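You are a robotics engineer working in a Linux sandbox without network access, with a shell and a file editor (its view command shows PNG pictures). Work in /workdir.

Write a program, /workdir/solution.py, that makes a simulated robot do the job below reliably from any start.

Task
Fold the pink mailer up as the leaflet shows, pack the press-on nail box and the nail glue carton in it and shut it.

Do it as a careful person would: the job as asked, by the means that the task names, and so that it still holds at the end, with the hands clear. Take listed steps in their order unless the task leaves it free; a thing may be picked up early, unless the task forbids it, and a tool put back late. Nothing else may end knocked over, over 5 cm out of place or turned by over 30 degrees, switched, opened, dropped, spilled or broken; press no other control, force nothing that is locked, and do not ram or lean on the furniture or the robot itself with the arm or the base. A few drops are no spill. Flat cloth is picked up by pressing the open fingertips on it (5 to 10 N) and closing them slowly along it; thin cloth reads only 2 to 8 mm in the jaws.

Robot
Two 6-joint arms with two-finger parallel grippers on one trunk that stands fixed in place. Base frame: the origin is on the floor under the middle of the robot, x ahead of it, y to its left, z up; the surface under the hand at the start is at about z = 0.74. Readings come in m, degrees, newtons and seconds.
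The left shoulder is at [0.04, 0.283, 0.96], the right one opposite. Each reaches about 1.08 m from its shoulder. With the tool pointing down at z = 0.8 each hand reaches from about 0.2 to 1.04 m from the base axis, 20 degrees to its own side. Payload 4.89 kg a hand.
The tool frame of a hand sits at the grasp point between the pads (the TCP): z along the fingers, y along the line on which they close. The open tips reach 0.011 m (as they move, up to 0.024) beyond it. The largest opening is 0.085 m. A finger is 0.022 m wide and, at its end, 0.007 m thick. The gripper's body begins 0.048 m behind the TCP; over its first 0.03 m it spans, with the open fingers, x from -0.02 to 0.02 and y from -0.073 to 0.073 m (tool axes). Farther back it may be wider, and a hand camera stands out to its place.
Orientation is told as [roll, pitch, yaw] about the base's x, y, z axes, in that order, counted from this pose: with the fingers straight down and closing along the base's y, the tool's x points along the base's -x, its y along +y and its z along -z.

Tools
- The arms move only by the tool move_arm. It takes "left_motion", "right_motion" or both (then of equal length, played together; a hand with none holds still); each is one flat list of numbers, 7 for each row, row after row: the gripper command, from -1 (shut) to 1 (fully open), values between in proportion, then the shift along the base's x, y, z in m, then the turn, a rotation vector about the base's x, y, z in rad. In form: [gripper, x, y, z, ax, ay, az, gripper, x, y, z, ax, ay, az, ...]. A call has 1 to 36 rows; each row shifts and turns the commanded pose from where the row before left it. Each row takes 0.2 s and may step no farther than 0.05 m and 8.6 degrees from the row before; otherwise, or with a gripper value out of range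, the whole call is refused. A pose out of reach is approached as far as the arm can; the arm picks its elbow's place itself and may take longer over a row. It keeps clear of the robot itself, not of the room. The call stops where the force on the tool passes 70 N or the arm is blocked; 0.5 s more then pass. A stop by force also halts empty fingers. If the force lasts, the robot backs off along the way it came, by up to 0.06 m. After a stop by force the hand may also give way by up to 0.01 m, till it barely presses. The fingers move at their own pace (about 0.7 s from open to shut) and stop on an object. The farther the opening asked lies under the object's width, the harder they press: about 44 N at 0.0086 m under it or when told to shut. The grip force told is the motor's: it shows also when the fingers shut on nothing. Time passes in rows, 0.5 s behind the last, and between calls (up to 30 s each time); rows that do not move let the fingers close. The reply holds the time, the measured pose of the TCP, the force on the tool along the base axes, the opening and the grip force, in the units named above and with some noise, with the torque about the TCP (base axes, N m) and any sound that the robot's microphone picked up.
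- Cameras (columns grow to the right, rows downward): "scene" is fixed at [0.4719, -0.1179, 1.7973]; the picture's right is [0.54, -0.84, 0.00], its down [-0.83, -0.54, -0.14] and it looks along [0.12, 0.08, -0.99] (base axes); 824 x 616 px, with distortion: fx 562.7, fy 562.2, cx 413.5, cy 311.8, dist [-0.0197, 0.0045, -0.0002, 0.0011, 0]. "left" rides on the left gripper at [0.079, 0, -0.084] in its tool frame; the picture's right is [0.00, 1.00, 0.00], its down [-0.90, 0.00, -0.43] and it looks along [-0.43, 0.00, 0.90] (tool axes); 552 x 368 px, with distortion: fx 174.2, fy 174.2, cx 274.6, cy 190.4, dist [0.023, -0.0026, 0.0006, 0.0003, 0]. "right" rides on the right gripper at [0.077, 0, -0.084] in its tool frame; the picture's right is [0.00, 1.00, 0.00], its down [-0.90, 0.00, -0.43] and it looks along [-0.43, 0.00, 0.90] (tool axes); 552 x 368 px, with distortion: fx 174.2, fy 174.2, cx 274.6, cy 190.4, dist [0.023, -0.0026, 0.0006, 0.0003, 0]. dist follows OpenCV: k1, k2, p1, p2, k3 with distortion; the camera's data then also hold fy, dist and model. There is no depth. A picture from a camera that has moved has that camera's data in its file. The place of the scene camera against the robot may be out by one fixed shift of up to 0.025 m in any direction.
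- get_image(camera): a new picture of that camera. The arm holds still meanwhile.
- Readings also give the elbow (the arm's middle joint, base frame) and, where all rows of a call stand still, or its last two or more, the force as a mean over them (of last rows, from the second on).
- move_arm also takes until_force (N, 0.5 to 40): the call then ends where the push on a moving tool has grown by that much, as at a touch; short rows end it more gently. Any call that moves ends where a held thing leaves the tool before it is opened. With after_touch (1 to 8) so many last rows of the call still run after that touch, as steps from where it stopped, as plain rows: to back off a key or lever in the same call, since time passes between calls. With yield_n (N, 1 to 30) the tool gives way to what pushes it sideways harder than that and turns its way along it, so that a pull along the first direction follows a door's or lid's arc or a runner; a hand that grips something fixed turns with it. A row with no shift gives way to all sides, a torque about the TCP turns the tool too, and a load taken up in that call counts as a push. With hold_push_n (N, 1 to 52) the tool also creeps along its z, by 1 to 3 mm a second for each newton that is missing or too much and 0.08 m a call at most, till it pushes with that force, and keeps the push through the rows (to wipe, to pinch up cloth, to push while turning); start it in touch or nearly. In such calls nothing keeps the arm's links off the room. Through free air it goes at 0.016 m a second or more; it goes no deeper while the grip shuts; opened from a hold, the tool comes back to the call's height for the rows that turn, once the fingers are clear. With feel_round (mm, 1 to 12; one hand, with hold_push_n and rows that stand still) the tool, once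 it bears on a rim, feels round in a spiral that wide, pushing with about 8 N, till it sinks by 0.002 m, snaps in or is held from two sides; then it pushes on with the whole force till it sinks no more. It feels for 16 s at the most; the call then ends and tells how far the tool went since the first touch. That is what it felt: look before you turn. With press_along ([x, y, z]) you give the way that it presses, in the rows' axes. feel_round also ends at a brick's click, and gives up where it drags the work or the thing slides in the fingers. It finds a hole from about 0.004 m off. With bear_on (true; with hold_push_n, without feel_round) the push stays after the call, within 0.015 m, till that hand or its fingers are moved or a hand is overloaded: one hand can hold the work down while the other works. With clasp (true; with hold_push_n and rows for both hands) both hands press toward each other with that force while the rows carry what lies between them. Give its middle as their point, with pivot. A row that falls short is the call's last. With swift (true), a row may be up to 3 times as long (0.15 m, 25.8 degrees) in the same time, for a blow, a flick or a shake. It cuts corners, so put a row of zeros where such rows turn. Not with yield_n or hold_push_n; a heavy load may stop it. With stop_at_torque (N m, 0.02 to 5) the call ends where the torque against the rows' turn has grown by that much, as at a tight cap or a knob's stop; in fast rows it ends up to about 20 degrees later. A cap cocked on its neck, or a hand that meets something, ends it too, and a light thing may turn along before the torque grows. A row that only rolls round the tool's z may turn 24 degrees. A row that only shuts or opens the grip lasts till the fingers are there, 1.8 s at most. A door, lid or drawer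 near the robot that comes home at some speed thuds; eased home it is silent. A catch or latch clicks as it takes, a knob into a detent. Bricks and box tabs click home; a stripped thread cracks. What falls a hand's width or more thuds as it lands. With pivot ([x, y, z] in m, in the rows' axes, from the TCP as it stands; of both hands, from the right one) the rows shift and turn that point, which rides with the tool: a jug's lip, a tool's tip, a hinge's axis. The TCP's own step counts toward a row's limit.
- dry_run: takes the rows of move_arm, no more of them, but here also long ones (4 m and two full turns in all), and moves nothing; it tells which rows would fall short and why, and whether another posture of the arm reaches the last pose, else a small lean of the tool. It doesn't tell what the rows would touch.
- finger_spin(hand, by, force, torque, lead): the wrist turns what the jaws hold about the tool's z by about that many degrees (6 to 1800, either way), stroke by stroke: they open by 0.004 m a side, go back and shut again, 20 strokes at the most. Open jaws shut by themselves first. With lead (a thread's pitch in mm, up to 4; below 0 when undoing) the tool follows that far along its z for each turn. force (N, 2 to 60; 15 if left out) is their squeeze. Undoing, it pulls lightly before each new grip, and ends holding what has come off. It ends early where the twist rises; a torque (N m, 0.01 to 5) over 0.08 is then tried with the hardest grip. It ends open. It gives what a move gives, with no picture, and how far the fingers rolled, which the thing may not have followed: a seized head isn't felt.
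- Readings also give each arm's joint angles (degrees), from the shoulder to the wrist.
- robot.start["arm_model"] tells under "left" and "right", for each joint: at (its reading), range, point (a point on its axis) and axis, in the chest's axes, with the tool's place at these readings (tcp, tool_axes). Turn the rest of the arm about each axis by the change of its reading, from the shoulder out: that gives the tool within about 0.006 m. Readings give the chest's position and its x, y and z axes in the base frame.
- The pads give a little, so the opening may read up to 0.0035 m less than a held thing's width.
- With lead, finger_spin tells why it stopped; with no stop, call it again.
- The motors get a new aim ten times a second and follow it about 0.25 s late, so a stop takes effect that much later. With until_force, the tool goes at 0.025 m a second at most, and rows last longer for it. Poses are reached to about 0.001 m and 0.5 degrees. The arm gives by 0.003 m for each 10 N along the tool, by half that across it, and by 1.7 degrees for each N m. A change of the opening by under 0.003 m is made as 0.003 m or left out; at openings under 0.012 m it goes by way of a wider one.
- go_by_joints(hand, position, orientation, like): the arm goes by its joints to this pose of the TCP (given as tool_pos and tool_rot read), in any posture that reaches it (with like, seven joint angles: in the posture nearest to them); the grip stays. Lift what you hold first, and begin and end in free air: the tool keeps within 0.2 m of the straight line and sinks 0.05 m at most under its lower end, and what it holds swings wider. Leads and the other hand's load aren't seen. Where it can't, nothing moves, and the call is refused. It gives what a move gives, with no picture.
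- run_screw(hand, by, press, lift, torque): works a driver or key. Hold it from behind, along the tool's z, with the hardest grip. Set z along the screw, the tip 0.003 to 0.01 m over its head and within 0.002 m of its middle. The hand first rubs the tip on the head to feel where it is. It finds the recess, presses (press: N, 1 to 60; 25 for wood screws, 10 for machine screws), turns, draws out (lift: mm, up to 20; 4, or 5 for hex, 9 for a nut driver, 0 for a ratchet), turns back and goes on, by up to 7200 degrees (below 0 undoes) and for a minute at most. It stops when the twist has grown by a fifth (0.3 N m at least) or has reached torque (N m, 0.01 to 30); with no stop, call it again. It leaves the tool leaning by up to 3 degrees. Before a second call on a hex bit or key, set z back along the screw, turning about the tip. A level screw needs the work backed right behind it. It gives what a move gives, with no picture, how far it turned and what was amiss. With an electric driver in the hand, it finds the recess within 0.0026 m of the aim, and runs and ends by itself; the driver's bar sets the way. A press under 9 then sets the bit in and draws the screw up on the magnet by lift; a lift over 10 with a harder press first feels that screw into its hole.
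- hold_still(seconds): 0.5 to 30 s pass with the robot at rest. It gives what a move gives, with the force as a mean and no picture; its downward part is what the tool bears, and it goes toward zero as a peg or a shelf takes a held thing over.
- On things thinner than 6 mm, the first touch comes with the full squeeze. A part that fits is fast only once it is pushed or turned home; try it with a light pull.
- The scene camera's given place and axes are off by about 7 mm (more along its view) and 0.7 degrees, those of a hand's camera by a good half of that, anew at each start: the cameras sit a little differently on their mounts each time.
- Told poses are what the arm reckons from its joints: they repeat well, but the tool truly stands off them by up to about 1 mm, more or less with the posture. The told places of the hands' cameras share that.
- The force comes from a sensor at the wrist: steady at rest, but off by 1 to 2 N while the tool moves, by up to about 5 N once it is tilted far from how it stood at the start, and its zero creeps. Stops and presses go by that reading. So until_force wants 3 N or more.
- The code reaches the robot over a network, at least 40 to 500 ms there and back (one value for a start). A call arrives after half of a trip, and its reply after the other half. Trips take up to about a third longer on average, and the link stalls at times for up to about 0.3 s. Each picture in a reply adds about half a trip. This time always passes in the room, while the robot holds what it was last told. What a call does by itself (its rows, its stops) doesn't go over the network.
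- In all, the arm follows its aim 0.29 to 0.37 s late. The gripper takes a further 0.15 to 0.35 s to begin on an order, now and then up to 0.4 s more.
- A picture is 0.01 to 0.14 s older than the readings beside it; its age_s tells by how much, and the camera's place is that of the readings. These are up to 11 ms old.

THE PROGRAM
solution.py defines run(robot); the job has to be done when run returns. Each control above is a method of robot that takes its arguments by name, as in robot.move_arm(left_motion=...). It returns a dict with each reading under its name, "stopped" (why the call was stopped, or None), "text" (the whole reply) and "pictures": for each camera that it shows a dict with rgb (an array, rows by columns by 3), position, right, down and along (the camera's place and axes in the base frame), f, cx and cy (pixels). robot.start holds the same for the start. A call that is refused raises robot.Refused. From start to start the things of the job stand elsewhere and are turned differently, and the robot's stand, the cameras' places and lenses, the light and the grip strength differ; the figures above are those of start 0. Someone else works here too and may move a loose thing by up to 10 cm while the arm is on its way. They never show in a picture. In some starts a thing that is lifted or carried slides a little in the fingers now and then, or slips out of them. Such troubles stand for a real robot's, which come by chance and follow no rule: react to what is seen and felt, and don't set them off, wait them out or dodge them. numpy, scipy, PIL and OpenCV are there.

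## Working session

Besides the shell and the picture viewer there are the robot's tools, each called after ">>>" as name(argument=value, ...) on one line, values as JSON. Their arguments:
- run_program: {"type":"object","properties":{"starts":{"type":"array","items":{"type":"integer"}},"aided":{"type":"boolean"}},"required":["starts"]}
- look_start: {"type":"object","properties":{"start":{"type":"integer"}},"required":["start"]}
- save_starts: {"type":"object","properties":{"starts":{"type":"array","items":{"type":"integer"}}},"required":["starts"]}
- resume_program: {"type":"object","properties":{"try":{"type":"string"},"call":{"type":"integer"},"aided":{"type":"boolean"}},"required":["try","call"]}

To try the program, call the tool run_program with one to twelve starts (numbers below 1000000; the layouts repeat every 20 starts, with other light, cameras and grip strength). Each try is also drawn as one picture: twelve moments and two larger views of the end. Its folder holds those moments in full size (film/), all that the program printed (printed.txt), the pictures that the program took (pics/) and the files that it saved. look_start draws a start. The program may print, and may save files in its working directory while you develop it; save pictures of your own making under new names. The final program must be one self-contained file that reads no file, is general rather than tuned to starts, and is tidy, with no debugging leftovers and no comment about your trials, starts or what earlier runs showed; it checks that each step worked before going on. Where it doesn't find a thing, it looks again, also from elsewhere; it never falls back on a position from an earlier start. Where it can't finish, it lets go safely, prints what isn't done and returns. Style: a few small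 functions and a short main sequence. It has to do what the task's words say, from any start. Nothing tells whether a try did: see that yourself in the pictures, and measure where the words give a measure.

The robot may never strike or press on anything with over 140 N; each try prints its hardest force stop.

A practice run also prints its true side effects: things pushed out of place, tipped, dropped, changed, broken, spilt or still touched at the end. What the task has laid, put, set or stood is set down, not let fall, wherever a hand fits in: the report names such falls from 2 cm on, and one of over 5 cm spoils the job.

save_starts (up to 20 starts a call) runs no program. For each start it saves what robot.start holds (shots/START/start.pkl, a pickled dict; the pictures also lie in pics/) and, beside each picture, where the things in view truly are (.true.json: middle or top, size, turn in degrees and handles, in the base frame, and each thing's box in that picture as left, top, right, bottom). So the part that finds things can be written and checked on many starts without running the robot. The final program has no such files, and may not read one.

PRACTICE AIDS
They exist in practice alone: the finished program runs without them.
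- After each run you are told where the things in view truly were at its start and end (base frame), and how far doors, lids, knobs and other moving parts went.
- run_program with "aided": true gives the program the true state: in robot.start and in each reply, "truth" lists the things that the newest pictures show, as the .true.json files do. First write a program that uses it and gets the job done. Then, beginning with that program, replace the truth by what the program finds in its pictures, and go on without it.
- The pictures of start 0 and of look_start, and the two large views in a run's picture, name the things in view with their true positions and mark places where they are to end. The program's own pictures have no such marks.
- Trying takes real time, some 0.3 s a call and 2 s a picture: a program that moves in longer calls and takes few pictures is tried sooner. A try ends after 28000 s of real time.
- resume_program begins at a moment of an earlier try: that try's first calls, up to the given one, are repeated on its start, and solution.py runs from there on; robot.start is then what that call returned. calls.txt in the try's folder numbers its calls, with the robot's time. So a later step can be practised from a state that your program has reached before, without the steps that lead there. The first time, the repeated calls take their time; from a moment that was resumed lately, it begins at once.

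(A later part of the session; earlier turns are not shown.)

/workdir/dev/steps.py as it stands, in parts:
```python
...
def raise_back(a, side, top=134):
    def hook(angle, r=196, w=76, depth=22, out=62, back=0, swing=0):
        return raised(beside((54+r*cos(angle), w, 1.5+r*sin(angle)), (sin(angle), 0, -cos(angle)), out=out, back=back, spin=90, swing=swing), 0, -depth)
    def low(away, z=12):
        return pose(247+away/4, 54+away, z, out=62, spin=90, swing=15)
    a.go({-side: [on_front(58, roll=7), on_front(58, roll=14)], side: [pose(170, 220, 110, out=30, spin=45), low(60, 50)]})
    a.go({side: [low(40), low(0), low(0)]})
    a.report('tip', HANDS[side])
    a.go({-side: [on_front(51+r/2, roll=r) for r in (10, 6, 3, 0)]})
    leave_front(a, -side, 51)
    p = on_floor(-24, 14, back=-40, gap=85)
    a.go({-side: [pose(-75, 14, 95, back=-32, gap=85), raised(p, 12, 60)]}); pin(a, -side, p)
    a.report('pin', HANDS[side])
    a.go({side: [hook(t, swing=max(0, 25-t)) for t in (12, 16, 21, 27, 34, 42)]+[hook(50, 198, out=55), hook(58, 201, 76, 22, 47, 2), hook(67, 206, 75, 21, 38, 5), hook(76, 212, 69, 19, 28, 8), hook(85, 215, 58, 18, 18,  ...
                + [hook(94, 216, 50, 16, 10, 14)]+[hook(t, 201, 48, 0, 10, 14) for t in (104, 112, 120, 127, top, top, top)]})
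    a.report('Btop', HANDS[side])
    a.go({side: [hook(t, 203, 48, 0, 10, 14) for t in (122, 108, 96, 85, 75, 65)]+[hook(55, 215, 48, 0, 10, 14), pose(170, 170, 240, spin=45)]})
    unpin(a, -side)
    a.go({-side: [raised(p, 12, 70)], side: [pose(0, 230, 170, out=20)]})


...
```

View /workdir/view/s.png

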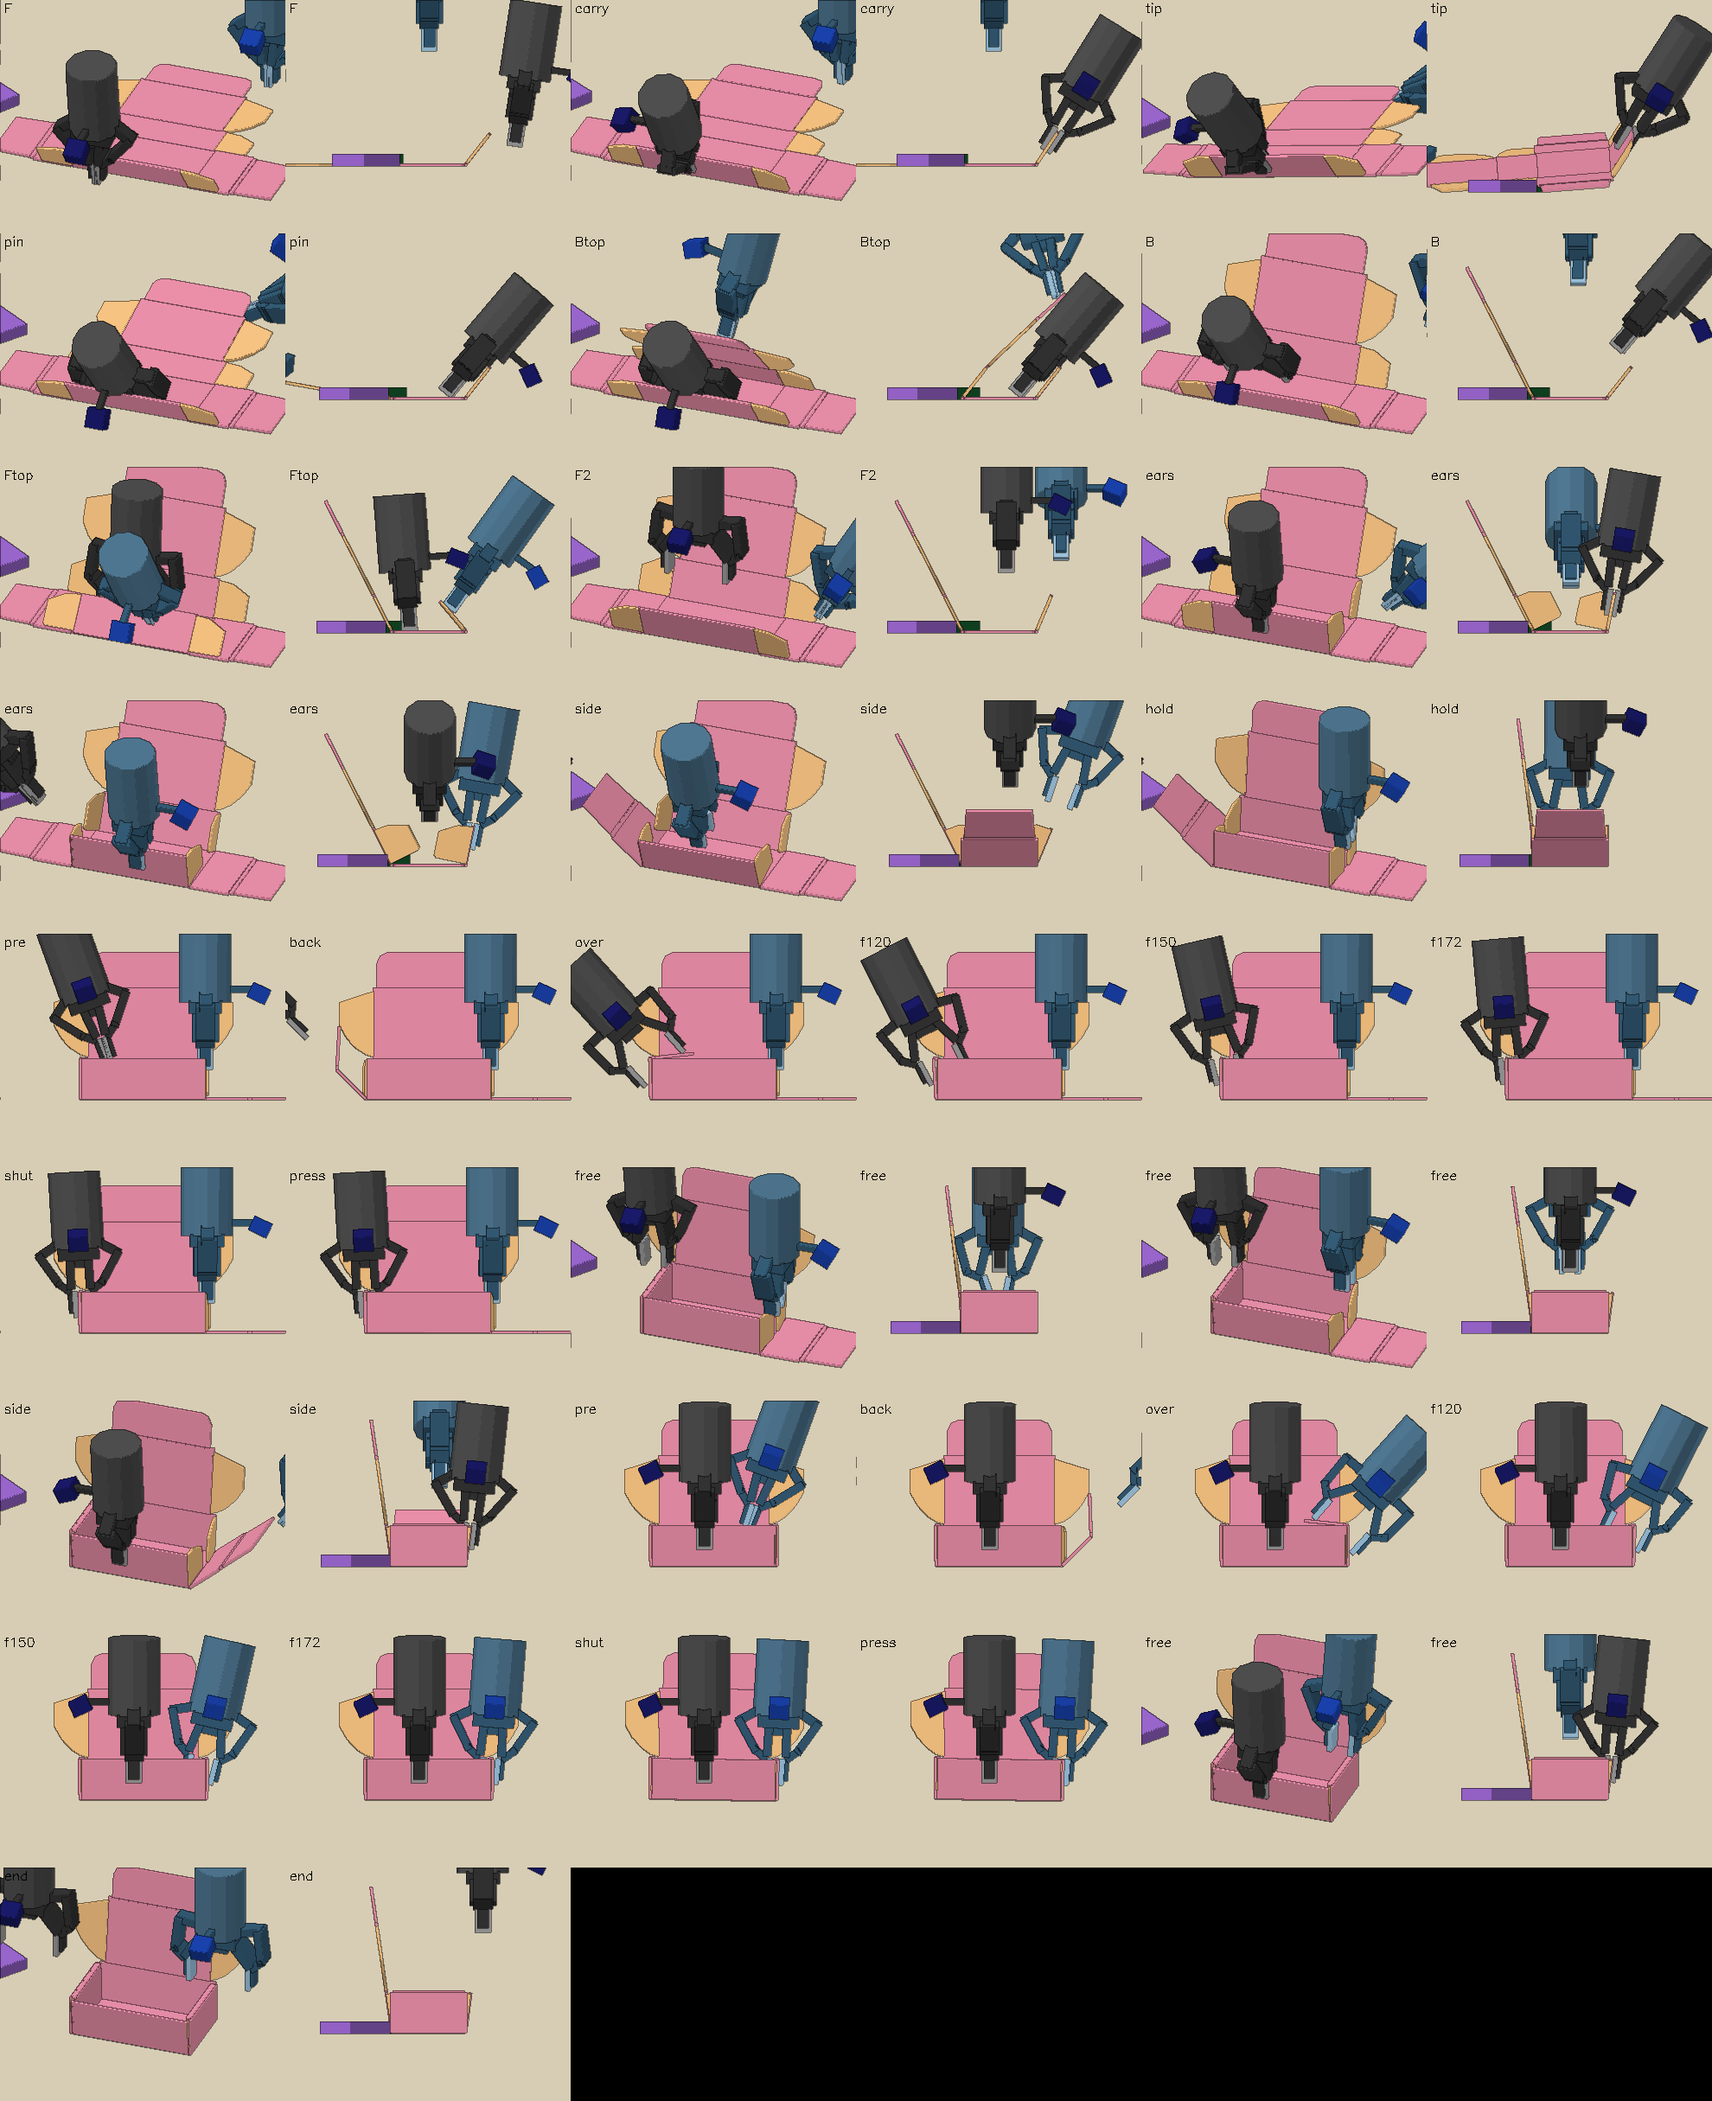

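```bash
cd /workdir/dev; sed -i 's/p = on_floor(-24, 14, back=-40, gap=85)/p = on_floor(-22, 14, back=-40, gap=85)/' steps.py; cat core.py steps.py m1.py > ../solution.py
```

```text
(no output)
```

>>> run_program(starts=[9,5,7,4,17], aided=true)

```text
start 9: the program ran to its end; ended at 257 s after 119 calls; force stops 0; side effects: none; picture: runs/024_start9/film.png
truly, at the start (base frame, m): pink mailer middle [0.503, -0.05, 0.741], turned -90.0 degrees; press-on nail box middle [0.596, 0.234, 0.748], turned 58.0 degrees; pink mailer inside top [0.507, -0.051, 0.743], turned -90.0 degrees; nail glue carton middle [0.575, -0.335, 0.748], turned -110.0 degrees; pink mailer right inner wall middle [0.502, -0.239, 0.741], turned to 0.0 degrees (shut 90.0, open 0.0); pink mailer right back ear middle [0.584, -0.165, 0.741], turned to 0.0 degrees (shut 90.0, open 0.0); pink mailer right wall top middle [0.502, -0.206, 0.741], turned to 0.0 degrees (shut 90.0, open 0.0); pink mailer right lid wing middle [0.668, -0.155, 0.741], turned to 0.0 degrees (shut 90.0, open 0.0); pink mailer left inner wall middle [0.504, 0.138, 0.741], turned to 0.0 degrees (shut 90.0, open 0.0); pink mailer left wall top middle [0.504, 0.105, 0.741], turned to 0.0 degrees (shut 90.0, open 0.0); pink mailer right outer wall middle [0.502, -0.173, 0.741], turned to -0.0 degrees (shut 90.0, open 0.0); pink mailer left outer wall middle [0.503, 0.073, 0.741], turned to -0.0 degrees (shut 90.0, open 0.0); pink mailer left back ear middle [0.585, 0.063, 0.741], turned to 0.0 degrees (shut 90.0, open 0.0); pink mailer left front ear middle [0.421, 0.064, 0.741], turned to -0.0 degrees (shut 90.0, open 0.0); pink mailer right front ear middle [0.42, -0.164, 0.741], turned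 to -0.0 degrees (shut 90.0, open 0.0); pink mailer left lid wing middle [0.669, 0.052, 0.741], turned to 0.0 degrees (shut 90.0, open 0.0)
truly, at the end (base frame, m): pink mailer middle [0.5, -0.08, 0.741], turned -90.0 degrees; press-on nail box middle [0.596, 0.234, 0.748], turned 58.0 degrees; pink mailer inside top [0.504, -0.08, 0.743], turned -90.0 degrees; nail glue carton middle [0.575, -0.335, 0.748], turned -110.0 degrees; pink mailer right front ear middle [0.456, -0.18, 0.776], turned to 64.4 degrees (shut 90.0, open 0.0); pink mailer left inner wall middle [0.5, 0.026, 0.81], turned to 43.8 degrees (shut 90.0, open 0.0); pink mailer left wall top middle [0.5, 0.051, 0.79], turned to 51.0 degrees (shut 90.0, open 0.0); pink mailer left front ear middle [0.457, 0.013, 0.776], turned to 81.2 degrees (shut 90.0, open 0.0); pink mailer left outer wall middle [0.5, 0.032, 0.764], turned to 49.7 degrees (shut 90.0, open 0.0); pink mailer right outer wall middle [0.501, -0.203, 0.742], turned to 0.6 degrees (shut 90.0, open 0.0); pink mailer right wall top middle [0.501, -0.236, 0.742], turned to -0.1 degrees (shut 90.0, open 0.0); pink mailer front wall middle [0.435, -0.08, 0.769], turned to 67.6 degrees (shut 90.0, open 0.0); pink mailer right back ear middle [0.555, -0.182, 0.776], turned to 60.0 degrees (shut 90.0, open 0.0); pink mailer right inner wall middle [0.501, -0.268, 0.742], turned to 0.1 degrees (shut 90.0, open 0.0); pink mailer left back ear middle [0.552, 0.015, 0.778], turned to 78.7 degrees (shut 90.0, open 0.0); pink mailer right lid wing middle [0.623, -0.183, 0.83], turned to -0.7 degrees (shut 90.0, open 0.0)
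truly, parts that move: pink mailer right inner wall turns from 90 (shut) to 0 (open) degrees: 0 at the start, -0.6 to 2.9 on the way, 0.1 at the end; pink mailer right back ear turns from 90 (shut) to 0 (open) degrees: 0 at the start, 0 to 78.7 on the way, 60 at the end; pink mailer right wall top turns from 90 (shut) to 0 (open) degrees: 0 at the start, -0.8 to 3.8 on the way, -0.1 at the end; pink mailer right lid wing turns from 90 (shut) to 0 (open) degrees: 0 at the start, -0.7 to 0 on the way, -0.7 at the end; pink mailer left inner wall turns from 90 (shut) to 0 (open) degrees: 0 at the start, 0 to 78 on the way, 43.8 at the end; pink mailer left wall top turns from 90 (shut) to 0 (open) degrees: 0 at the start, 0 to 88.6 on the way, 51 at the end; pink mailer right outer wall turns from 90 (shut) to 0 (open) degrees: -0 at the start, -4.7 to 11.7 on the way, 0.6 at the end; pink mailer left outer wall turns from 90 (shut) to 0 (open) degrees: -0 at the start, -0 to 90.3 on the way, 49.7 at the end
lift -0.0 5.0 [-12,-2,3] 7.0 [-14,0,4] -13 -12 -12 -11 -12 -12 [-13,3,10] [-3.9  0.5  2.8]
F t38.1  [0,-1,0]o0 [0,0,0]o0 3,0 y0| FW49
carry t46.8  [2,0,6]o3 [0,0,0]o0 2,2 y0| FW57
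tip t52.4  [1,-1,2]o3 [0,2,0]o0 1,-3 y0 tilt14| LWT4 LOW2 FW54
pin t64.1  [-2,3,32]o86 [0,2,-1]o0 0,2 y1| LWT1 FW49 BW6 L5
Btop t70.0  [-4,2,32]o86 [10,1,5]o0 0,2 y1 tilt1| LOW0 BW124 TF8 L8
B t78.2  [0,-2,2]o85 [0,1,0]o0 0,2 y1| BW61 L1
Ftop t88.3  [-6,4,31]o86 [-4,-1,1]o0 0,0 y1|
F2 t94.7  [0,-1,0]o85 [0,2,0]o0 1,-1 y1| FW67 TF2
ears t113.6  [0,0,1]o3 [0,2,0]o0 0,1 y1 tilt1| RBE78 RFE81 FW79 BW54
ears t138.5  [1,-1,3]o0 [0,0,0]o3 0,0 y1| LBE79 LFE81
side t150.8  [1,0,3]o0 [0,0,0]o30 0,0 y1| LOW36 FW68
hold t162.8  [2,0,3]o0 [0,-1,6]o20 0,0 y1| FW88 BW86 L-2
pre t169.4  [0,0,4]o0 [-1,0,6]o21 0,0 y1| LIW29 LWT76 LOW90 LBE90 LFE90 BW82
back t173.3  [1,-1,4]o74 [-1,0,6]o21 0,0 y1| LIW12 LWT38 LOW47
over t178.0  [2,0,4]o70 [-1,0,6]o21 0,0 y1| LIW19 LWT65 LOW90
STOP stopped in row 5 (left hand): the held thing left the tool; the commanded pose is now the measured one
f120 t183.3  [2,-1,4]o51 [-1,0,4]o21 -0,-1 y1| LIW32 LWT84
STOP stopped in row 5 (left hand): the held thing left the tool; the commanded pose is now the measured one
f150 t187.2  [0,-1,3]o31 [-1,0,2]o20 1,-1 y1| RBE75 LIW60 LWT88 FW86
f172 t189.6  [1,-3,7]o20 [0,0,3]o20 1,1 y2| RBE72 LIW76
shut t191.7  [0,-4,7]o20 [0,0,3]o19 1,3 y2| RBE68 RFE77
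press t194.3  [-4,0,26]o19 [0,0,3]o19 1,3 y2| LIW78
free t198.1  [0,0,0]o28 [0,0,1]o18 -1,21 y1 tilt18| RIW3 RBE56 RWT4 LIW69 LWT78 ROW12 LOW88 RFE64
free t200.4  [0,-1,0]o28 [0,0,-1]o18 -2,-3 y0 tilt14| RBE60 ROW4 FW82
side t219.2  [1,2,10]o3 [0,1,0]o0 2,-26 y0| RIW0 RWT-0 LIW44 LWT51 ROW1 LOW50 LBE79 LFE81 FW84 BW53
pre t225.9  [0,2,10]o3 [1,1,0]o0 0,0 y0|
back t229.8  [0,2,10]o3 [0,2,0]o75 0,0 y0|
over t234.6  [0,2,10]o3 [0,1,0]o70 0,-1 y0|
f120 t236.9  [0,2,10]o3 [0,1,0]o51 0,-1 y0|
f150 t239.2  [0,1,10]o3 [0,1,0]o31 0,-1 y0|
f172 t241.6  [0,1,10]o3 [0,1,0]o16 0,-1 y0|
shut t243.7  [0,1,10]o3 [0,1,0]o6 0,-1 y0|
press t246.2  [0,2,10]o3 [0,0,0]o6 0,-1 y0|
free t249.3  [0,2,10]o3 [0,0,-1]o28 0,-1 y0|
end t256.1  [1,-1,1]o85 [0,0,0]o85 2,-24 y0| FW68

start 5: the program ran to its end; ended at 185 s after 92 calls; force stops 0; side effects: none; picture: runs/024_start5/film.png
truly, at the start (base frame, m): pink mailer middle [0.499, 0.055, 0.741], turned -76.0 degrees; press-on nail box middle [0.545, 0.36, 0.748], turned 150.0 degrees; pink mailer inside top [0.503, 0.056, 0.743], turned -76.0 degrees; nail glue carton middle [0.579, -0.315, 0.748], turned -132.0 degrees; pink mailer right inner wall middle [0.544, -0.128, 0.741], turned to 0.0 degrees (shut 90.0, open 0.0); pink mailer right wall top middle [0.537, -0.097, 0.741], turned to 0.0 degrees (shut 90.0, open 0.0); pink mailer right back ear middle [0.606, -0.036, 0.741], turned to 0.0 degrees (shut 90.0, open 0.0); pink mailer right outer wall middle [0.529, -0.065, 0.741], turned to -0.0 degrees (shut 90.0, open 0.0); pink mailer right lid wing middle [0.685, -0.006, 0.741], turned to 0.0 degrees (shut 90.0, open 0.0); pink mailer right front ear middle [0.447, -0.075, 0.741], turned to -0.0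 degrees (shut 90.0, open 0.0); pink mailer left lid wing middle [0.636, 0.195, 0.741], turned to 0.0 degrees (shut 90.0, open 0.0); pink mailer left back ear middle [0.552, 0.185, 0.741], turned to 0.0 degrees (shut 90.0, open 0.0); pink mailer left inner wall middle [0.454, 0.237, 0.741], turned to 0.0 degrees (shut 90.0, open 0.0); pink mailer back wall middle [0.58, 0.075, 0.741], turned to -0.0 degrees (shut 90.0, open 0.0); pink mailer left wall top middle [0.462, 0.206, 0.741], turned to 0.0 degrees (shut 90.0, open 0.0); leaflet middle [0.909, -0.018, 0.873], turned -103.0 degrees
truly, at the end (base frame, m): pink mailer middle [0.494, 0.013, 0.741], turned -91.0 degrees; press-on nail box middle [0.545, 0.36, 0.748], turned 150.0 degrees; pink mailer inside top [0.498, 0.013, 0.743], turned -91.0 degrees; nail glue carton middle [0.579, -0.315, 0.748], turned -132.0 degrees; pink mailer right inner wall middle [0.493, -0.092, 0.811], turned to 35.8 degrees (shut 90.0, open 0.0); pink mailer right wall top middle [0.492, -0.116, 0.791], turned to 57.0 degrees (shut 90.0, open 0.0); pink mailer left front ear middle [0.45, 0.112, 0.776], turned to 68.4 degrees (shut 90.0, open 0.0); pink mailer right front ear middle [0.449, -0.081, 0.777], turned to 80.2 degrees (shut 90.0, open 0.0); pink mailer right outer wall middle [0.492, -0.099, 0.765], turned to 51.5 degrees (shut 90.0, open 0.0); pink mailer left wall top middle [0.495, 0.168, 0.742], turned to 1.2 degrees (shut 90.0, open 0.0); pink mailer left outer wall middle [0.495, 0.136, 0.742], turned to 0.6 degrees (shut 90.0, open 0.0); pink mailer left inner wall middle [0.496, 0.201, 0.744], turned to 1.0 degrees (shut 90.0, open 0.0); pink mailer left back ear middle [0.544, 0.111, 0.777], turned to 67.2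 degrees (shut 90.0, open 0.0); pink mailer right back ear middle [0.541, -0.082, 0.778], turned to 79.7 degrees (shut 90.0, open 0.0); pink mailer front wall middle [0.428, 0.013, 0.768], turned to 67.0 degrees (shut 90.0, open 0.0); pink mailer left lid wing middle [0.607, 0.115, 0.837], turned to -1.1 degrees (shut 90.0, open 0.0)
truly, parts that move: pink mailer right inner wall turns from 90 (shut) to 0 (open) degrees: 0 at the start, 0 to 65.5 on the way, 35.8 at the end; pink mailer right wall top turns from 90 (shut) to 0 (open) degrees: 0 at the start, 0 to 99.1 on the way, 57 at the end; pink mailer right back ear turns from 90 (shut) to 0 (open) degrees: 0 at the start, 0 to 89.9 on the way, 79.7 at the end; pink mailer right outer wall turns from 90 (shut) to 0 (open) degrees: -0 at the start, -0 to 90.4 on the way, 51.5 at the end; pink mailer right lid wing turns from 90 (shut) to 0 (open) degrees: 0 at the start, 0 to 1.5 on the way, 1.3 at the end; pink mailer right front ear turns from 90 (shut) to 0 (open) degrees: -0 at the start, -0 to 89.9 on the way, 80.2 at the end; pink mailer left lid wing turns from 90 (shut) to 0 (open) degrees: 0 at the start, -1.1 to 0 on the way, -1.1 at the end; pink mailer left back ear turns from 90 (shut) to 0 (open) degrees: 0 at the start, 0 to 79.8 on the way, 67.2 at the end
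lift -0.2 5.0 [-11,0,5] 7.0 [-12,1,2] 9.0 [-14,1,3] -13 -12 -12 -11 -13 -14 [-18,2,14] [-4.  -0.2  0.9]
F t36.6  [0,0,0]o0 [0,0,0]o0 4,-1 y14| FW48
carry t44.9  [0,0,0]o0 [3,-1,4]o3 2,0 y0| FW57
tip t49.8  [-2,0,-4]o0 [2,-2,1]o3 1,4 y0 tilt14| RWT4 ROW3 FW55
pin t60.5  [-2,0,-3]o0 [0,-7,32]o86 -1,-2 y-1| RWT1 BW7 FW48 L5
Btop t66.1  [8,0,4]o0 [-1,-7,30]o86 -1,-2 y-1| ROW0 BW125 TF8 L8
B t74.6  [0,0,0]o0 [2,-2,0]o85 -1,-1 y-1| BW60 L1
Ftop t84.0  [-2,1,1]o0 [-7,-5,31]o86 0,0 y-1|
F2 t90.0  [-1,0,-1]o0 [0,0,0]o85 2,0 y-1| FW67
ears t107.8  [-1,-1,-3]o0 [0,-1,0]o3 -1,1 y-1 tilt1| LBE79 BW53 FW79 LFE81
ears t132.2  [0,0,0]o3 [0,-2,1]o0 -1,1 y-1 tilt1| RBE80 RFE80 BW51
side t144.3  [1,1,0]o30 [-1,-1,0]o0 -1,-0 y-1| ROW36 FW67
hold t150.2  [0,0,10]o21 [0,-1,0]o0 0,0 y-1| BW86 FW88 L-2
pre t156.3  [0,0,8]o21 [0,-1,2]o0 0,0 y-1| RIW11 RWT92 RBE90 ROW90 RFE90
back t159.9  [1,1,7]o21 [-1,-1,1]o74 0,0 y-1| RIW2 RWT46 ROW46
over t164.4  [0,1,8]o21 [0,-2,2]o70 0,0 y-1| RIW6 RWT76 ROW90
f120 t167.0  [1,0,7]o21 [0,-1,3]o52 1,2 y-1| RIW12 RWT99
f150 t169.7  [0,0,7]o21 [0,1,2]o32 1,1 y-1| RIW45
f172 t171.7  [0,0,7]o21 [0,5,5]o21 0,0 y-1| RIW63
shut t173.4  [0,-1,8]o21 [-1,4,5]o21 1,-3 y-1| RWT97 LBE75 LFE77
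press t175.6  [0,0,7]o21 [-5,4,23]o21 1,-3 y-1| RIW66
free t178.4  [0,1,7]o20 [0,-1,-1]o28 1,-10 y0 tilt7| RIW36 RWT59 RBE87 ROW70 RFE88 LBE71 LFE73 LOW7
free t180.4  [0,0,0]o19 [0,0,-1]o28 0,-1 y-1| RWT57 RBE80 ROW52 RFE80 LBE67 FW67 LFE68 LOW1
end t184.0  [0,0,0]o85 [0,0,0]o85 0,0 y-1|

start 7: the program ran to its end; ended at 215 s after 110 calls; force stops 0; side effects: none; picture: runs/024_start7/film.png
truly, at the start (base frame, m): pink mailer middle [0.392, -0.058, 0.741], turned -114.0 degrees; press-on nail box middle [0.468, 0.3, 0.748], turned -103.0 degrees; pink mailer inside top [0.395, -0.059, 0.743], turned -114.0 degrees; nail glue carton middle [0.46, -0.342, 0.748], turned 82.0 degrees; pink mailer tuck flap middle [0.614, -0.156, 0.741], turned to -0.0 degrees (shut 90.0, open 0.0); pink mailer right lid wing middle [0.502, -0.22, 0.741], turned to 0.0 degrees (shut 90.0, open 0.0); pink mailer lid middle [0.543, -0.125, 0.741], turned to -0.0 degrees (shut 90.0, open 0.0); leaflet middle [0.824, -0.068, 0.873], turned -76.0 degrees; pink mailer left inner wall middle [0.467, 0.114, 0.741], turned to 0.0 degrees (shut 90.0, open 0.0); pink mailer right back ear middle [0.421, -0.195, 0.741], turned to 0.0 degrees (shut 90.0, open 0.0); pink mailer left wall top middle [0.454, 0.085, 0.741], turned to 0.0 degrees (shut 90.0, open 0.0); pink mailer back wall middle [0.468, -0.092, 0.741], turned to -0.0 degrees (shut 90.0, open 0.0); pink mailer left lid wing middle [0.585, -0.03, 0.741], turned to 0.0 degrees (shut 90.0, open 0.0); pink mailer left outer wall middle [0.441, 0.055, 0.741], turned to -0.0 degrees (shut 90.0, open 0.0); pink mailer left back ear middle [0.513, 0.013, 0.741], turned to 0.0 degrees (shut 90.0, open 0.0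); pink mailer left front ear middle [0.362, 0.079, 0.741], turned to -0.0 degrees (shut 90.0, open 0.0)
truly, at the end (base frame, m): pink mailer middle [0.461, -0.014, 0.741], turned -89.0 degrees; press-on nail box middle [0.468, 0.3, 0.748], turned -103.0 degrees; pink mailer inside top [0.465, -0.014, 0.743], turned -89.0 degrees; nail glue carton middle [0.46, -0.342, 0.748], turned 82.0 degrees; pink mailer left inner wall middle [0.458, 0.091, 0.811], turned to 35.5 degrees (shut 90.0, open 0.0); pink mailer left wall top middle [0.458, 0.115, 0.791], turned to 57.2 degrees (shut 90.0, open 0.0); pink mailer left front ear middle [0.416, 0.079, 0.776], turned to 80.4 degrees (shut 90.0, open 0.0); pink mailer right front ear middle [0.419, -0.11, 0.776], turned to 76.8 degrees (shut 90.0, open 0.0); pink mailer left outer wall middle [0.458, 0.098, 0.765], turned to 50.8 degrees (shut 90.0, open 0.0); pink mailer right wall top middle [0.464, -0.17, 0.742], turned to 1.2 degrees (shut 90.0, open 0.0); pink mailer right outer wall middle [0.463, -0.137, 0.742], turned to 0.7 degrees (shut 90.0, open 0.0); pink mailer right inner wall middle [0.465, -0.202, 0.744], turned to 1.0 degrees (shut 90.0, open 0.0); pink mailer left back ear middle [0.507, 0.081, 0.778], turned to 79.8 degrees (shut 90.0, open 0.0); pink mailer right back ear middle [0.511, -0.11, 0.777], turned to 73.1 degrees (shut 90.0, open 0.0); pink mailer front wall middle [0.395, -0.016, 0.769], turned to 67.6 degrees (shut 90.0, open 0.0); pink mailer left lid wing middle [0.569, 0.092, 0.838], turned to 1.0 degrees (shut 90.0, open 0.0)
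truly, parts that move: pink mailer tuck flap turns from 90 (shut) to 0 (open) degrees: -0 at the start, -0 to 10.1 on the way, 10.1 at the end; pink mailer right lid wing turns from 90 (shut) to 0 (open) degrees: 0 at the start, -0.6 to 0 on the way, -0.6 at the end; pink mailer lid turns from 90 (shut) to 0 (open) degrees: -0 at the start, -7.3 to 7.7 on the way, -3.1 at the end; pink mailer left inner wall turns from 90 (shut) to 0 (open) degrees: 0 at the start, 0 to 65 on the way, 35.5 at the end; pink mailer right back ear turns from 90 (shut) to 0 (open) degrees: 0 at the start, 0 to 80.5 on the way, 73.1 at the end; pink mailer left wall top turns from 90 (shut) to 0 (open) degrees: 0 at the start, 0 to 99.1 on the way, 57.2 at the end; pink mailer back wall turns from 90 (shut) to 0 (open) degrees: -0 at the start, -0 to 124.5 on the way, 87.9 at the end; pink mailer left lid wing turns from 90 (shut) to 0 (open) degrees: 0 at the start, 0 to 1 on the way, 1 at the end
lift -0.8 5.0 [-10,0,2] 7.3 [-16,2,4] -15 -15 -12 -15 -14 0 [0,0,-1] [-1.7 -0.4 -0.2]
lift -0.6 5.0 [-11,-1,5] 7.0 [-17,-1,7] -16 -15 -15 -14 -13 -15 [-5,0,1] [-4.3 -0.1  0.3]
F t57.4  [-1,0,0]o0 [1,1,0]o0 3,0 y-24| FW50
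carry t65.9  [-1,-1,4]o3 [0,0,0]o0 2,0 y0| FW57
tip t70.6  [-2,0,-1]o3 [0,0,0]o0 1,-4 y0 tilt14| LWT4 LOW2 FW55
pin t81.2  [0,3,32]o86 [1,1,-1]o0 1,2 y1| L5 LWT1 BW6 FW50
Btop t86.7  [-5,4,32]o86 [10,0,6]o0 1,1 y1 tilt1| TF10 L8 BW124 LOW0
B t94.2  [-3,-1,-1]o85 [0,0,0]o0 1,1 y1| L1 BW60
carry t105.3  [-3,0,-2]o30 [0,0,0]o0 -1,1 y0| BW57
Ftop t116.1  [-6,3,30]o86 [-4,0,0]o0 0,0 y0|
F2 t122.0  [0,0,0]o85 [1,0,0]o0 1,-1 y1| FW67
ears t139.7  [-1,0,0]o3 [1,0,0]o0 1,1 y1 tilt1| RBE78 BW53 FW79 RFE81
ears t163.2  [0,2,2]o0 [-1,0,0]o3 0,0 y1 tilt1| LBE80 LFE80
side t174.0  [0,2,2]o0 [-1,0,0]o30 -1,0 y1| LOW36 FW68
hold t180.5  [0,2,2]o0 [0,0,12]o21 0,0 y1| L-6 BW88 FW88
pre t186.7  [0,1,3]o0 [-1,0,11]o21 0,0 y1| LIW11 LWT91 LOW90 LBE90 LFE90
back t190.2  [0,2,3]o74 [0,0,10]o21 0,0 y1| LIW2 LWT46 LOW45
over t194.6  [0,3,3]o70 [0,0,10]o21 0,0 y1| LIW6 LWT76 LOW90
f120 t196.5  [-1,0,4]o50 [-1,0,10]o21 -0,-2 y1| LIW12 RBE80 LWT99 RFE84
STOP stopped in row 5 (left hand): the held thing left the tool; the commanded pose is now the measured one
f150 t200.8  [0,-1,2]o32 [0,1,5]o20 -0,-1 y1| LIW47
f172 t202.7  [0,-5,6]o21 [0,1,6]o20 1,-0 y1| LIW62 RBE78 RFE81
shut t204.5  [-1,-5,7]o21 [0,0,7]o20 1,3 y1| RBE75 LWT97 RFE78
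press t206.6  [-5,-3,26]o21 [0,0,6]o20 1,3 y1| LIW65
free t209.3  [0,1,0]o28 [0,0,6]o20 1,5 y1 tilt3| L-3 LIW36 LWT57 LOW51 LBE84 LFE86 ROW3
free t211.3  [0,1,0]o28 [0,0,0]o19 0,0 y1| RBE73 LBE80 LFE80 FW68 ROW1
end t214.8  [0,0,1]o85 [0,0,1]o85 0,0 y1|

start 4: the program ran to its end; ended at 186 s after 92 calls; force stops 0; side effects: none; picture: runs/024_start4/film.png
truly, at the start (base frame, m): pink mailer middle [0.514, -0.122, 0.741], turned -41.0 degrees; press-on nail box middle [0.584, 0.261, 0.748], turned -110.0 degrees; pink mailer inside top [0.517, -0.119, 0.743], turned -41.0 degrees; nail glue carton middle [0.556, -0.378, 0.748], turned -64.0 degrees; pink mailer right front ear middle [0.547, -0.259, 0.741], turned to -0.0 degrees (shut 90.0, open 0.0); pink mailer right inner wall middle [0.657, -0.245, 0.741], turned to 0.0 degrees (shut 90.0, open 0.0); pink mailer right wall top middle [0.632, -0.224, 0.741], turned to 0.0 degrees (shut 90.0, open 0.0); pink mailer left lid wing middle [0.545, 0.071, 0.741], turned to 0.0 degrees (shut 90.0, open 0.0); pink mailer right outer wall middle [0.607, -0.203, 0.741], turned to -0.0 degrees (shut 90.0, open 0.0); pink mailer left back ear middle [0.482, 0.014, 0.741], turned to 0.0 degrees (shut 90.0, open 0.0); pink mailer lid middle [0.623, 0.003, 0.741], turned to -0.0 degrees (shut 90.0, open 0.0); pink mailer tuck flap middle [0.674, 0.062, 0.741], turned to -0.0 degrees (shut 90.0, open 0.0); pink mailer front wall middle [0.46, -0.185, 0.741], turned to 0.0 degrees (shut 90.0, open 0.0); pink mailer back wall middle [0.569, -0.059, 0.741], turned to -0.0 degrees (shut 90.0, open 0.0); pink mailer right back ear middle [0.654, -0.134, 0.741], turned to 0.0 degrees (shut 90.0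, open 0.0); pink mailer left outer wall middle [0.421, -0.042, 0.741], turned to -0.0 degrees (shut 90.0, open 0.0)
truly, at the end (base frame, m): pink mailer middle [0.504, -0.062, 0.741], turned -82.0 degrees; press-on nail box middle [0.584, 0.261, 0.748], turned -110.0 degrees; pink mailer inside top [0.508, -0.062, 0.743], turned -82.0 degrees; nail glue carton middle [0.554, -0.365, 0.748], turned -64.0 degrees; pink mailer right inner wall middle [0.519, -0.166, 0.811], turned to 35.5 degrees (shut 90.0, open 0.0); pink mailer right wall top middle [0.522, -0.19, 0.791], turned to 57.2 degrees (shut 90.0, open 0.0); pink mailer left front ear middle [0.446, 0.027, 0.776], turned to 73.3 degrees (shut 90.0, open 0.0); pink mailer right front ear middle [0.474, -0.161, 0.777], turned to 81.6 degrees (shut 90.0, open 0.0); pink mailer right outer wall middle [0.52, -0.173, 0.765], turned to 51.0 degrees (shut 90.0, open 0.0); pink mailer left wall top middle [0.481, 0.092, 0.742], turned to 1.1 degrees (shut 90.0, open 0.0); pink mailer left outer wall middle [0.486, 0.059, 0.742], turned to 0.6 degrees (shut 90.0, open 0.0); pink mailer left inner wall middle [0.477, 0.124, 0.744], turned to 1.2 degrees (shut 90.0, open 0.0); pink mailer left back ear middle [0.538, 0.043, 0.777], turned to 66.8 degrees (shut 90.0, open 0.0); pink mailer right back ear middle [0.565, -0.149, 0.778], turned to 79.5 degrees (shut 90.0, open 0.0); pink mailer front wall middle [0.439, -0.072, 0.768], turned to 67.1 degrees (shut 90.0, open 0.0); pink mailer left lid wing middle [0.6, 0.056, 0.837], turned to -0.4 degrees (shut 90.0, open 0.0)
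truly, parts that move: pink mailer right front ear turns from 90 (shut) to 0 (open) degrees: -0 at the start, -0 to 89.8 on the way, 81.6 at the end; pink mailer right inner wall turns from 90 (shut) to 0 (open) degrees: 0 at the start, 0 to 64.7 on the way, 35.5 at the end; pink mailer right wall top turns from 90 (shut) to 0 (open) degrees: 0 at the start, 0 to 98.3 on the way, 57.2 at the end; pink mailer left lid wing turns from 90 (shut) to 0 (open) degrees: 0 at the start, -0.4 to 0.1 on the way, -0.4 at the end; pink mailer right outer wall turns from 90 (shut) to 0 (open) degrees: -0 at the start, -0 to 90.3 on the way, 51 at the end; pink mailer left back ear turns from 90 (shut) to 0 (open) degrees: 0 at the start, 0 to 79.7 on the way, 66.8 at the end; pink mailer lid turns from 90 (shut) to 0 (open) degrees: -0 at the start, -6.9 to 8.4 on the way, -1.1 at the end; pink mailer tuck flap turns from 90 (shut) to 0 (open) degrees: -0 at the start, -0 to 5.7 on the way, 5.7 at the end
lift -0.6 5.0 [-13,0,6] -12 -13 -12 -11 -11 -12 [-13,0,11] [-4.1 -0.5  2.7]
F t32.1  [0,0,0]o0 [0,0,0]o0 2,-1 y49| FW51
carry t41.6  [0,0,0]o0 [0,-1,0]o3 4,-4 y4 tilt1| FW57
tip t46.4  [0,-3,-1]o0 [0,-1,-1]o3 3,-0 y8 tilt15| RWT3 ROW3 FW53
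pin t57.0  [0,-3,-2]o0 [3,3,31]o86 0,-8 y7| L5 FW50 BW7
Btop t62.5  [4,0,3]o0 [2,3,30]o86 0,-8 y7| L8 TF6 BW125
B t69.8  [0,-1,0]o0 [1,-1,0]o85 -1,-8 y7| ROW0 L1 BW59
Ftop t78.8  [-3,0,-3]o0 [-8,-3,30]o86 0,0 y7|
F2 t84.4  [1,-1,0]o0 [0,0,0]o85 1,-0 y7| FW67
ears t102.3  [-1,-2,-1]o0 [0,0,0]o3 0,1 y7 tilt1| LBE79 FW79 BW52 LFE82
ears t125.0  [0,2,-1]o3 [-1,1,0]o0 0,1 y7 tilt1| RFE82 RBE79
side t135.3  [1,1,-2]o30 [-2,0,0]o0 0,1 y7| ROW36 FW67
hold t150.6  [0,0,13]o21 [-1,0,0]o0 0,0 y7| L-5 FW89 BW88
pre t156.6  [0,0,11]o21 [-1,1,2]o0 0,0 y7| RFE90 RIW11 RWT94 ROW90 RBE90
back t160.0  [0,1,10]o21 [-1,1,0]o74 0,0 y7| RIW2 RWT47 ROW45
over t164.2  [0,0,10]o21 [-1,0,1]o70 1,-0 y7| RIW6 RWT78 ROW90
STOP stopped in row 5 (right hand): the held thing left the tool; the commanded pose is now the measured one
f120 t167.9  [0,1,5]o19 [-2,0,2]o51 0,1 y7| RIW16 RWT98
STOP stopped in row 5 (right hand): the held thing left the tool; the commanded pose is now the measured one
f150 t172.0  [-1,0,3]o18 [-1,2,1]o32 1,1 y7| RIW48
f172 t174.4  [0,0,3]o19 [0,3,5]o22 1,-2 y7| RIW63 LBE76
shut t176.1  [0,0,2]o19 [-2,3,6]o21 1,-4 y7| LBE74 LFE79
press t178.1  [1,0,2]o19 [-7,1,26]o21 1,-4 y7|
free t180.7  [0,1,0]o19 [0,0,0]o29 1,-20 y7 tilt14| RIW47 RWT77 ROW85 LBE67 LOW12 LFE72
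free t182.5  [0,1,0]o19 [0,0,0]o28 -1,26 y8| RFE82 RIW36 RWT57 ROW51 L-1 BW59 RBE80 LOW1
end t185.9  [0,-1,0]o85 [0,0,0]o85 0,0 y8| FW67

start 17: the program ran to its end; ended at 249 s after 119 calls; force stops 0; side effects: none; picture: runs/024_start17/film.png
truly, at the start (base frame, m): pink mailer middle [0.61, 0.026, 0.741], turned -111.0 degrees; press-on nail box middle [0.643, 0.384, 0.748], turned -108.0 degrees; pink mailer inside top [0.614, 0.025, 0.743], turned -111.0 degrees; nail glue carton middle [0.668, -0.264, 0.748], turned 91.0 degrees; pink mailer right inner wall middle [0.543, -0.149, 0.741], turned to 0.0 degrees (shut 90.0, open 0.0); pink mailer right wall top middle [0.554, -0.119, 0.741], turned to 0.0 degrees (shut 90.0, open 0.0); pink mailer right outer wall middle [0.566, -0.088, 0.741], turned to -0.0 degrees (shut 90.0, open 0.0); pink mailer right front ear middle [0.493, -0.05, 0.741], turned to -0.0 degrees (shut 90.0, open 0.0); pink mailer right back ear middle [0.646, -0.109, 0.741], turned to 0.0 degrees (shut 90.0, open 0.0); pink mailer right lid wing middle [0.728, -0.13, 0.741], turned to 0.0 degrees (shut 90.0, open 0.0); pink mailer left inner wall middle [0.677, 0.202, 0.741], turned to 0.0 degrees (shut 90.0, open 0.0); pink mailer left wall top middle [0.666, 0.172, 0.741], turned to 0.0 degrees (shut 90.0, open 0.0); pink mailer left front ear middle [0.574, 0.162, 0.741], turned to -0.0 degrees (shut 90.0, open 0.0); pink mailer front wall middle [0.532, 0.056, 0.741], turned to 0.0 degrees (shut 90.0, open 0.0); pink mailer left outer wall middle [0.654, 0.141, 0.741], turned to -0.0 degrees (shut 90.0, open 0.0); pink mailer back wall middle [0.688, -0.003, 0.741], turned to -0.0 degrees (shut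 90.0, open 0.0)
truly, at the end (base frame, m): pink mailer middle [0.501, 0.037, 0.741], turned -89.0 degrees; press-on nail box middle [0.643, 0.384, 0.748], turned -108.0 degrees; pink mailer inside top [0.505, 0.037, 0.743], turned -89.0 degrees; nail glue carton middle [0.668, -0.264, 0.748], turned 91.0 degrees; pink mailer right inner wall middle [0.503, -0.074, 0.812], turned to 65.3 degrees (shut 90.0, open 0.0); pink mailer right front ear middle [0.46, -0.057, 0.776], turned to 81.7 degrees (shut 90.0, open 0.0); pink mailer left inner wall middle [0.5, 0.144, 0.81], turned to 36.5 degrees (shut 90.0, open 0.0); pink mailer right wall top middle [0.503, -0.095, 0.79], turned to 23.7 degrees (shut 90.0, open 0.0); pink mailer left wall top middle [0.499, 0.168, 0.79], turned to 56.8 degrees (shut 90.0, open 0.0); pink mailer left front ear middle [0.457, 0.13, 0.776], turned to 81.0 degrees (shut 90.0, open 0.0); pink mailer right outer wall middle [0.503, -0.075, 0.764], turned to 50.2 degrees (shut 90.0, open 0.0); pink mailer left outer wall middle [0.5, 0.15, 0.764], turned to 49.2 degrees (shut 90.0, open 0.0); pink mailer right back ear middle [0.553, -0.057, 0.778], turned to 77.3 degrees (shut 90.0, open 0.0); pink mailer front wall middle [0.436, 0.036, 0.769], turned to 67.5 degrees (shut 90.0, open 0.0); pink mailer left back ear middle [0.55, 0.132, 0.778], turned to 79.8 degrees (shut 90.0, open 0.0); pink mailer right lid wing middle [0.619, -0.065, 0.835], turned to -1.0 degrees (shut 90.0, open 0.0)
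truly, parts that move: pink mailer right inner wall turns from 90 (shut) to 0 (open) degrees: 0 at the start, 0 to 111.8 on the way, 65.3 at the end; pink mailer right wall top turns from 90 (shut) to 0 (open) degrees: 0 at the start, 0 to 36.5 on the way, 23.7 at the end; pink mailer right outer wall turns from 90 (shut) to 0 (open) degrees: -0 at the start, -0 to 91.4 on the way, 50.2 at the end; pink mailer right front ear turns from 90 (shut) to 0 (open) degrees: -0 at the start, -0 to 101.7 on the way, 81.7 at the end; pink mailer right back ear turns from 90 (shut) to 0 (open) degrees: 0 at the start, 0 to 94 on the way, 77.3 at the end; pink mailer right lid wing turns from 90 (shut) to 0 (open) degrees: 0 at the start, -1 to 0.1 on the way, -1 at the end; pink mailer left inner wall turns from 90 (shut) to 0 (open) degrees: 0 at the start, 0 to 66 on the way, 36.5 at the end; pink mailer left wall top turns from 90 (shut) to 0 (open) degrees: 0 at the start, 0 to 99.1 on the way, 56.8 at the end
lift -0.5 5.0 [-15,0,8] -14 -10 -13 -12 -12 -12 [0,0,0] [-3.9  0.6  2.2]
STOP stopped in row 4 (right hand): the held thing left the tool; the commanded pose is now the measured one
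F t35.8  [0,-1,0]o0 [-1,0,1]o0 5,1 y-21| FW48
carry t46.2  [0,0,5]o3 [0,0,1]o0 2,-1 y0| FW57
tip t50.8  [-1,-1,0]o3 [0,2,4]o0 1,-5 y0 tilt15| LWT4 FW55 LOW2
pin t61.7  [0,1,32]o86 [0,2,2]o0 -1,1 y1| LWT1 FW48 BW7 L5
Btop t67.4  [-2,2,32]o86 [6,1,7]o0 -1,1 y1 tilt2| LOW0 BW122 TF11 L9
B t75.0  [-1,0,-1]o85 [0,0,1]o0 -1,1 y1| BW59 L1
Ftop t84.6  [-7,2,31]o86 [-4,-1,0]o0 0,0 y1|
F2 t90.7  [-1,0,0]o85 [-1,1,1]o0 -0,-1 y1| FW67
ears t108.7  [0,0,0]o3 [-1,2,1]o0 0,0 y1| RFE82 RBE77 FW80 BW52
ears t132.4  [-2,-2,-1]o0 [-1,0,0]o3 0,0 y1 tilt1| LFE81 LBE80
side t143.6  [-1,-1,0]o0 [0,0,-1]o30 0,0 y1| FW68 LOW37
hold t160.7  [-1,-1,0]o0 [-1,0,7]o18 0,0 y1| FW87 BW87 L-3
pre t166.9  [0,-1,2]o0 [-1,1,8]o18 0,0 y1| LIW11 LWT93 LFE90 LOW90 LBE90
back t170.7  [-2,-2,-1]o74 [-1,0,8]o18 0,0 y1| LIW2 LWT47 LOW46
over t174.5  [-2,-1,1]o70 [-1,0,8]o18 0,0 y1| LIW6 LWT78 LOW90
f120 t177.2  [0,-1,3]o52 [-1,0,7]o18 -0,-2 y1| RFE85 RBE80 LIW13 LWT99
f150 t179.9  [-2,-2,2]o32 [-1,0,7]o18 -0,-3 y1| LIW48
f172 t182.6  [-1,-4,5]o21 [-1,1,8]o18 0,0 y1| RFE82 RBE77 LIW63
shut t185.1  [-1,-4,5]o21 [0,0,7]o22 0,2 y1| RFE80 RBE74 LWT96
press t187.4  [-6,-3,26]o21 [0,0,6]o20 0,2 y1| LIW66
free t190.3  [-1,0,-1]o28 [0,-1,2]o18 -1,19 y0 tilt16| ROW15 RFE68 RBE63 LIW49 LWT78 LOW86
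free t192.3  [0,0,0]o28 [0,0,0]o18 -2,-4 y1 tilt11| ROW6 RFE73 LWT73 FW82
side t210.1  [0,0,3]o3 [-1,1,1]o0 1,-18 y2| ROW41 RFE82 RBE77 LIW37 LWT57 LFE81 FW84 LOW50 BW55 LBE80
pre t216.3  [0,2,2]o3 [-1,0,6]o0 0,0 y1| RIW74 RWT33 ROW91 RFE101 RBE94
back t220.0  [0,1,3]o3 [0,2,2]o74 0,0 y1| RIW36 RWT24 ROW48 RFE82 RBE77
over t224.5  [0,1,2]o3 [-1,1,3]o70 0,0 y1| RIW54 RWT36 ROW87 RFE89 RBE88
STOP stopped in row 5 (right hand): the held thing left the tool; the commanded pose is now the measured one
f120 t228.9  [-1,1,0]o3 [-2,1,6]o50 0,1 y2| RIW88 RWT31
f150 t231.0  [0,-4,-2]o3 [-5,8,18]o40 1,-0 y2| RIW106 RWT25
f172 t233.1  [3,-11,-3]o3 [-3,18,18]o36 1,-3 y1| RIW109 RWT27 BW58
shut t234.9  [3,-15,-4]o3 [-4,21,17]o35 1,-4 y1|
press t237.8  [4,-14,-5]o3 [-6,16,28]o32 1,-4 y1| RIW112 RWT34 ROW90 BW60
STOP stopped in row 7 (right hand): the held thing left the tool; the commanded pose is now the measured one
free t241.7  [-1,0,0]o3 [-1,0,1]o26 -0,-2 y1 tilt2| RIW65 RWT24 ROW50 RFE82 RBE77
end t248.1  [0,0,-1]o85 [-1,0,1]o85 2,-17 y1| FW68
```

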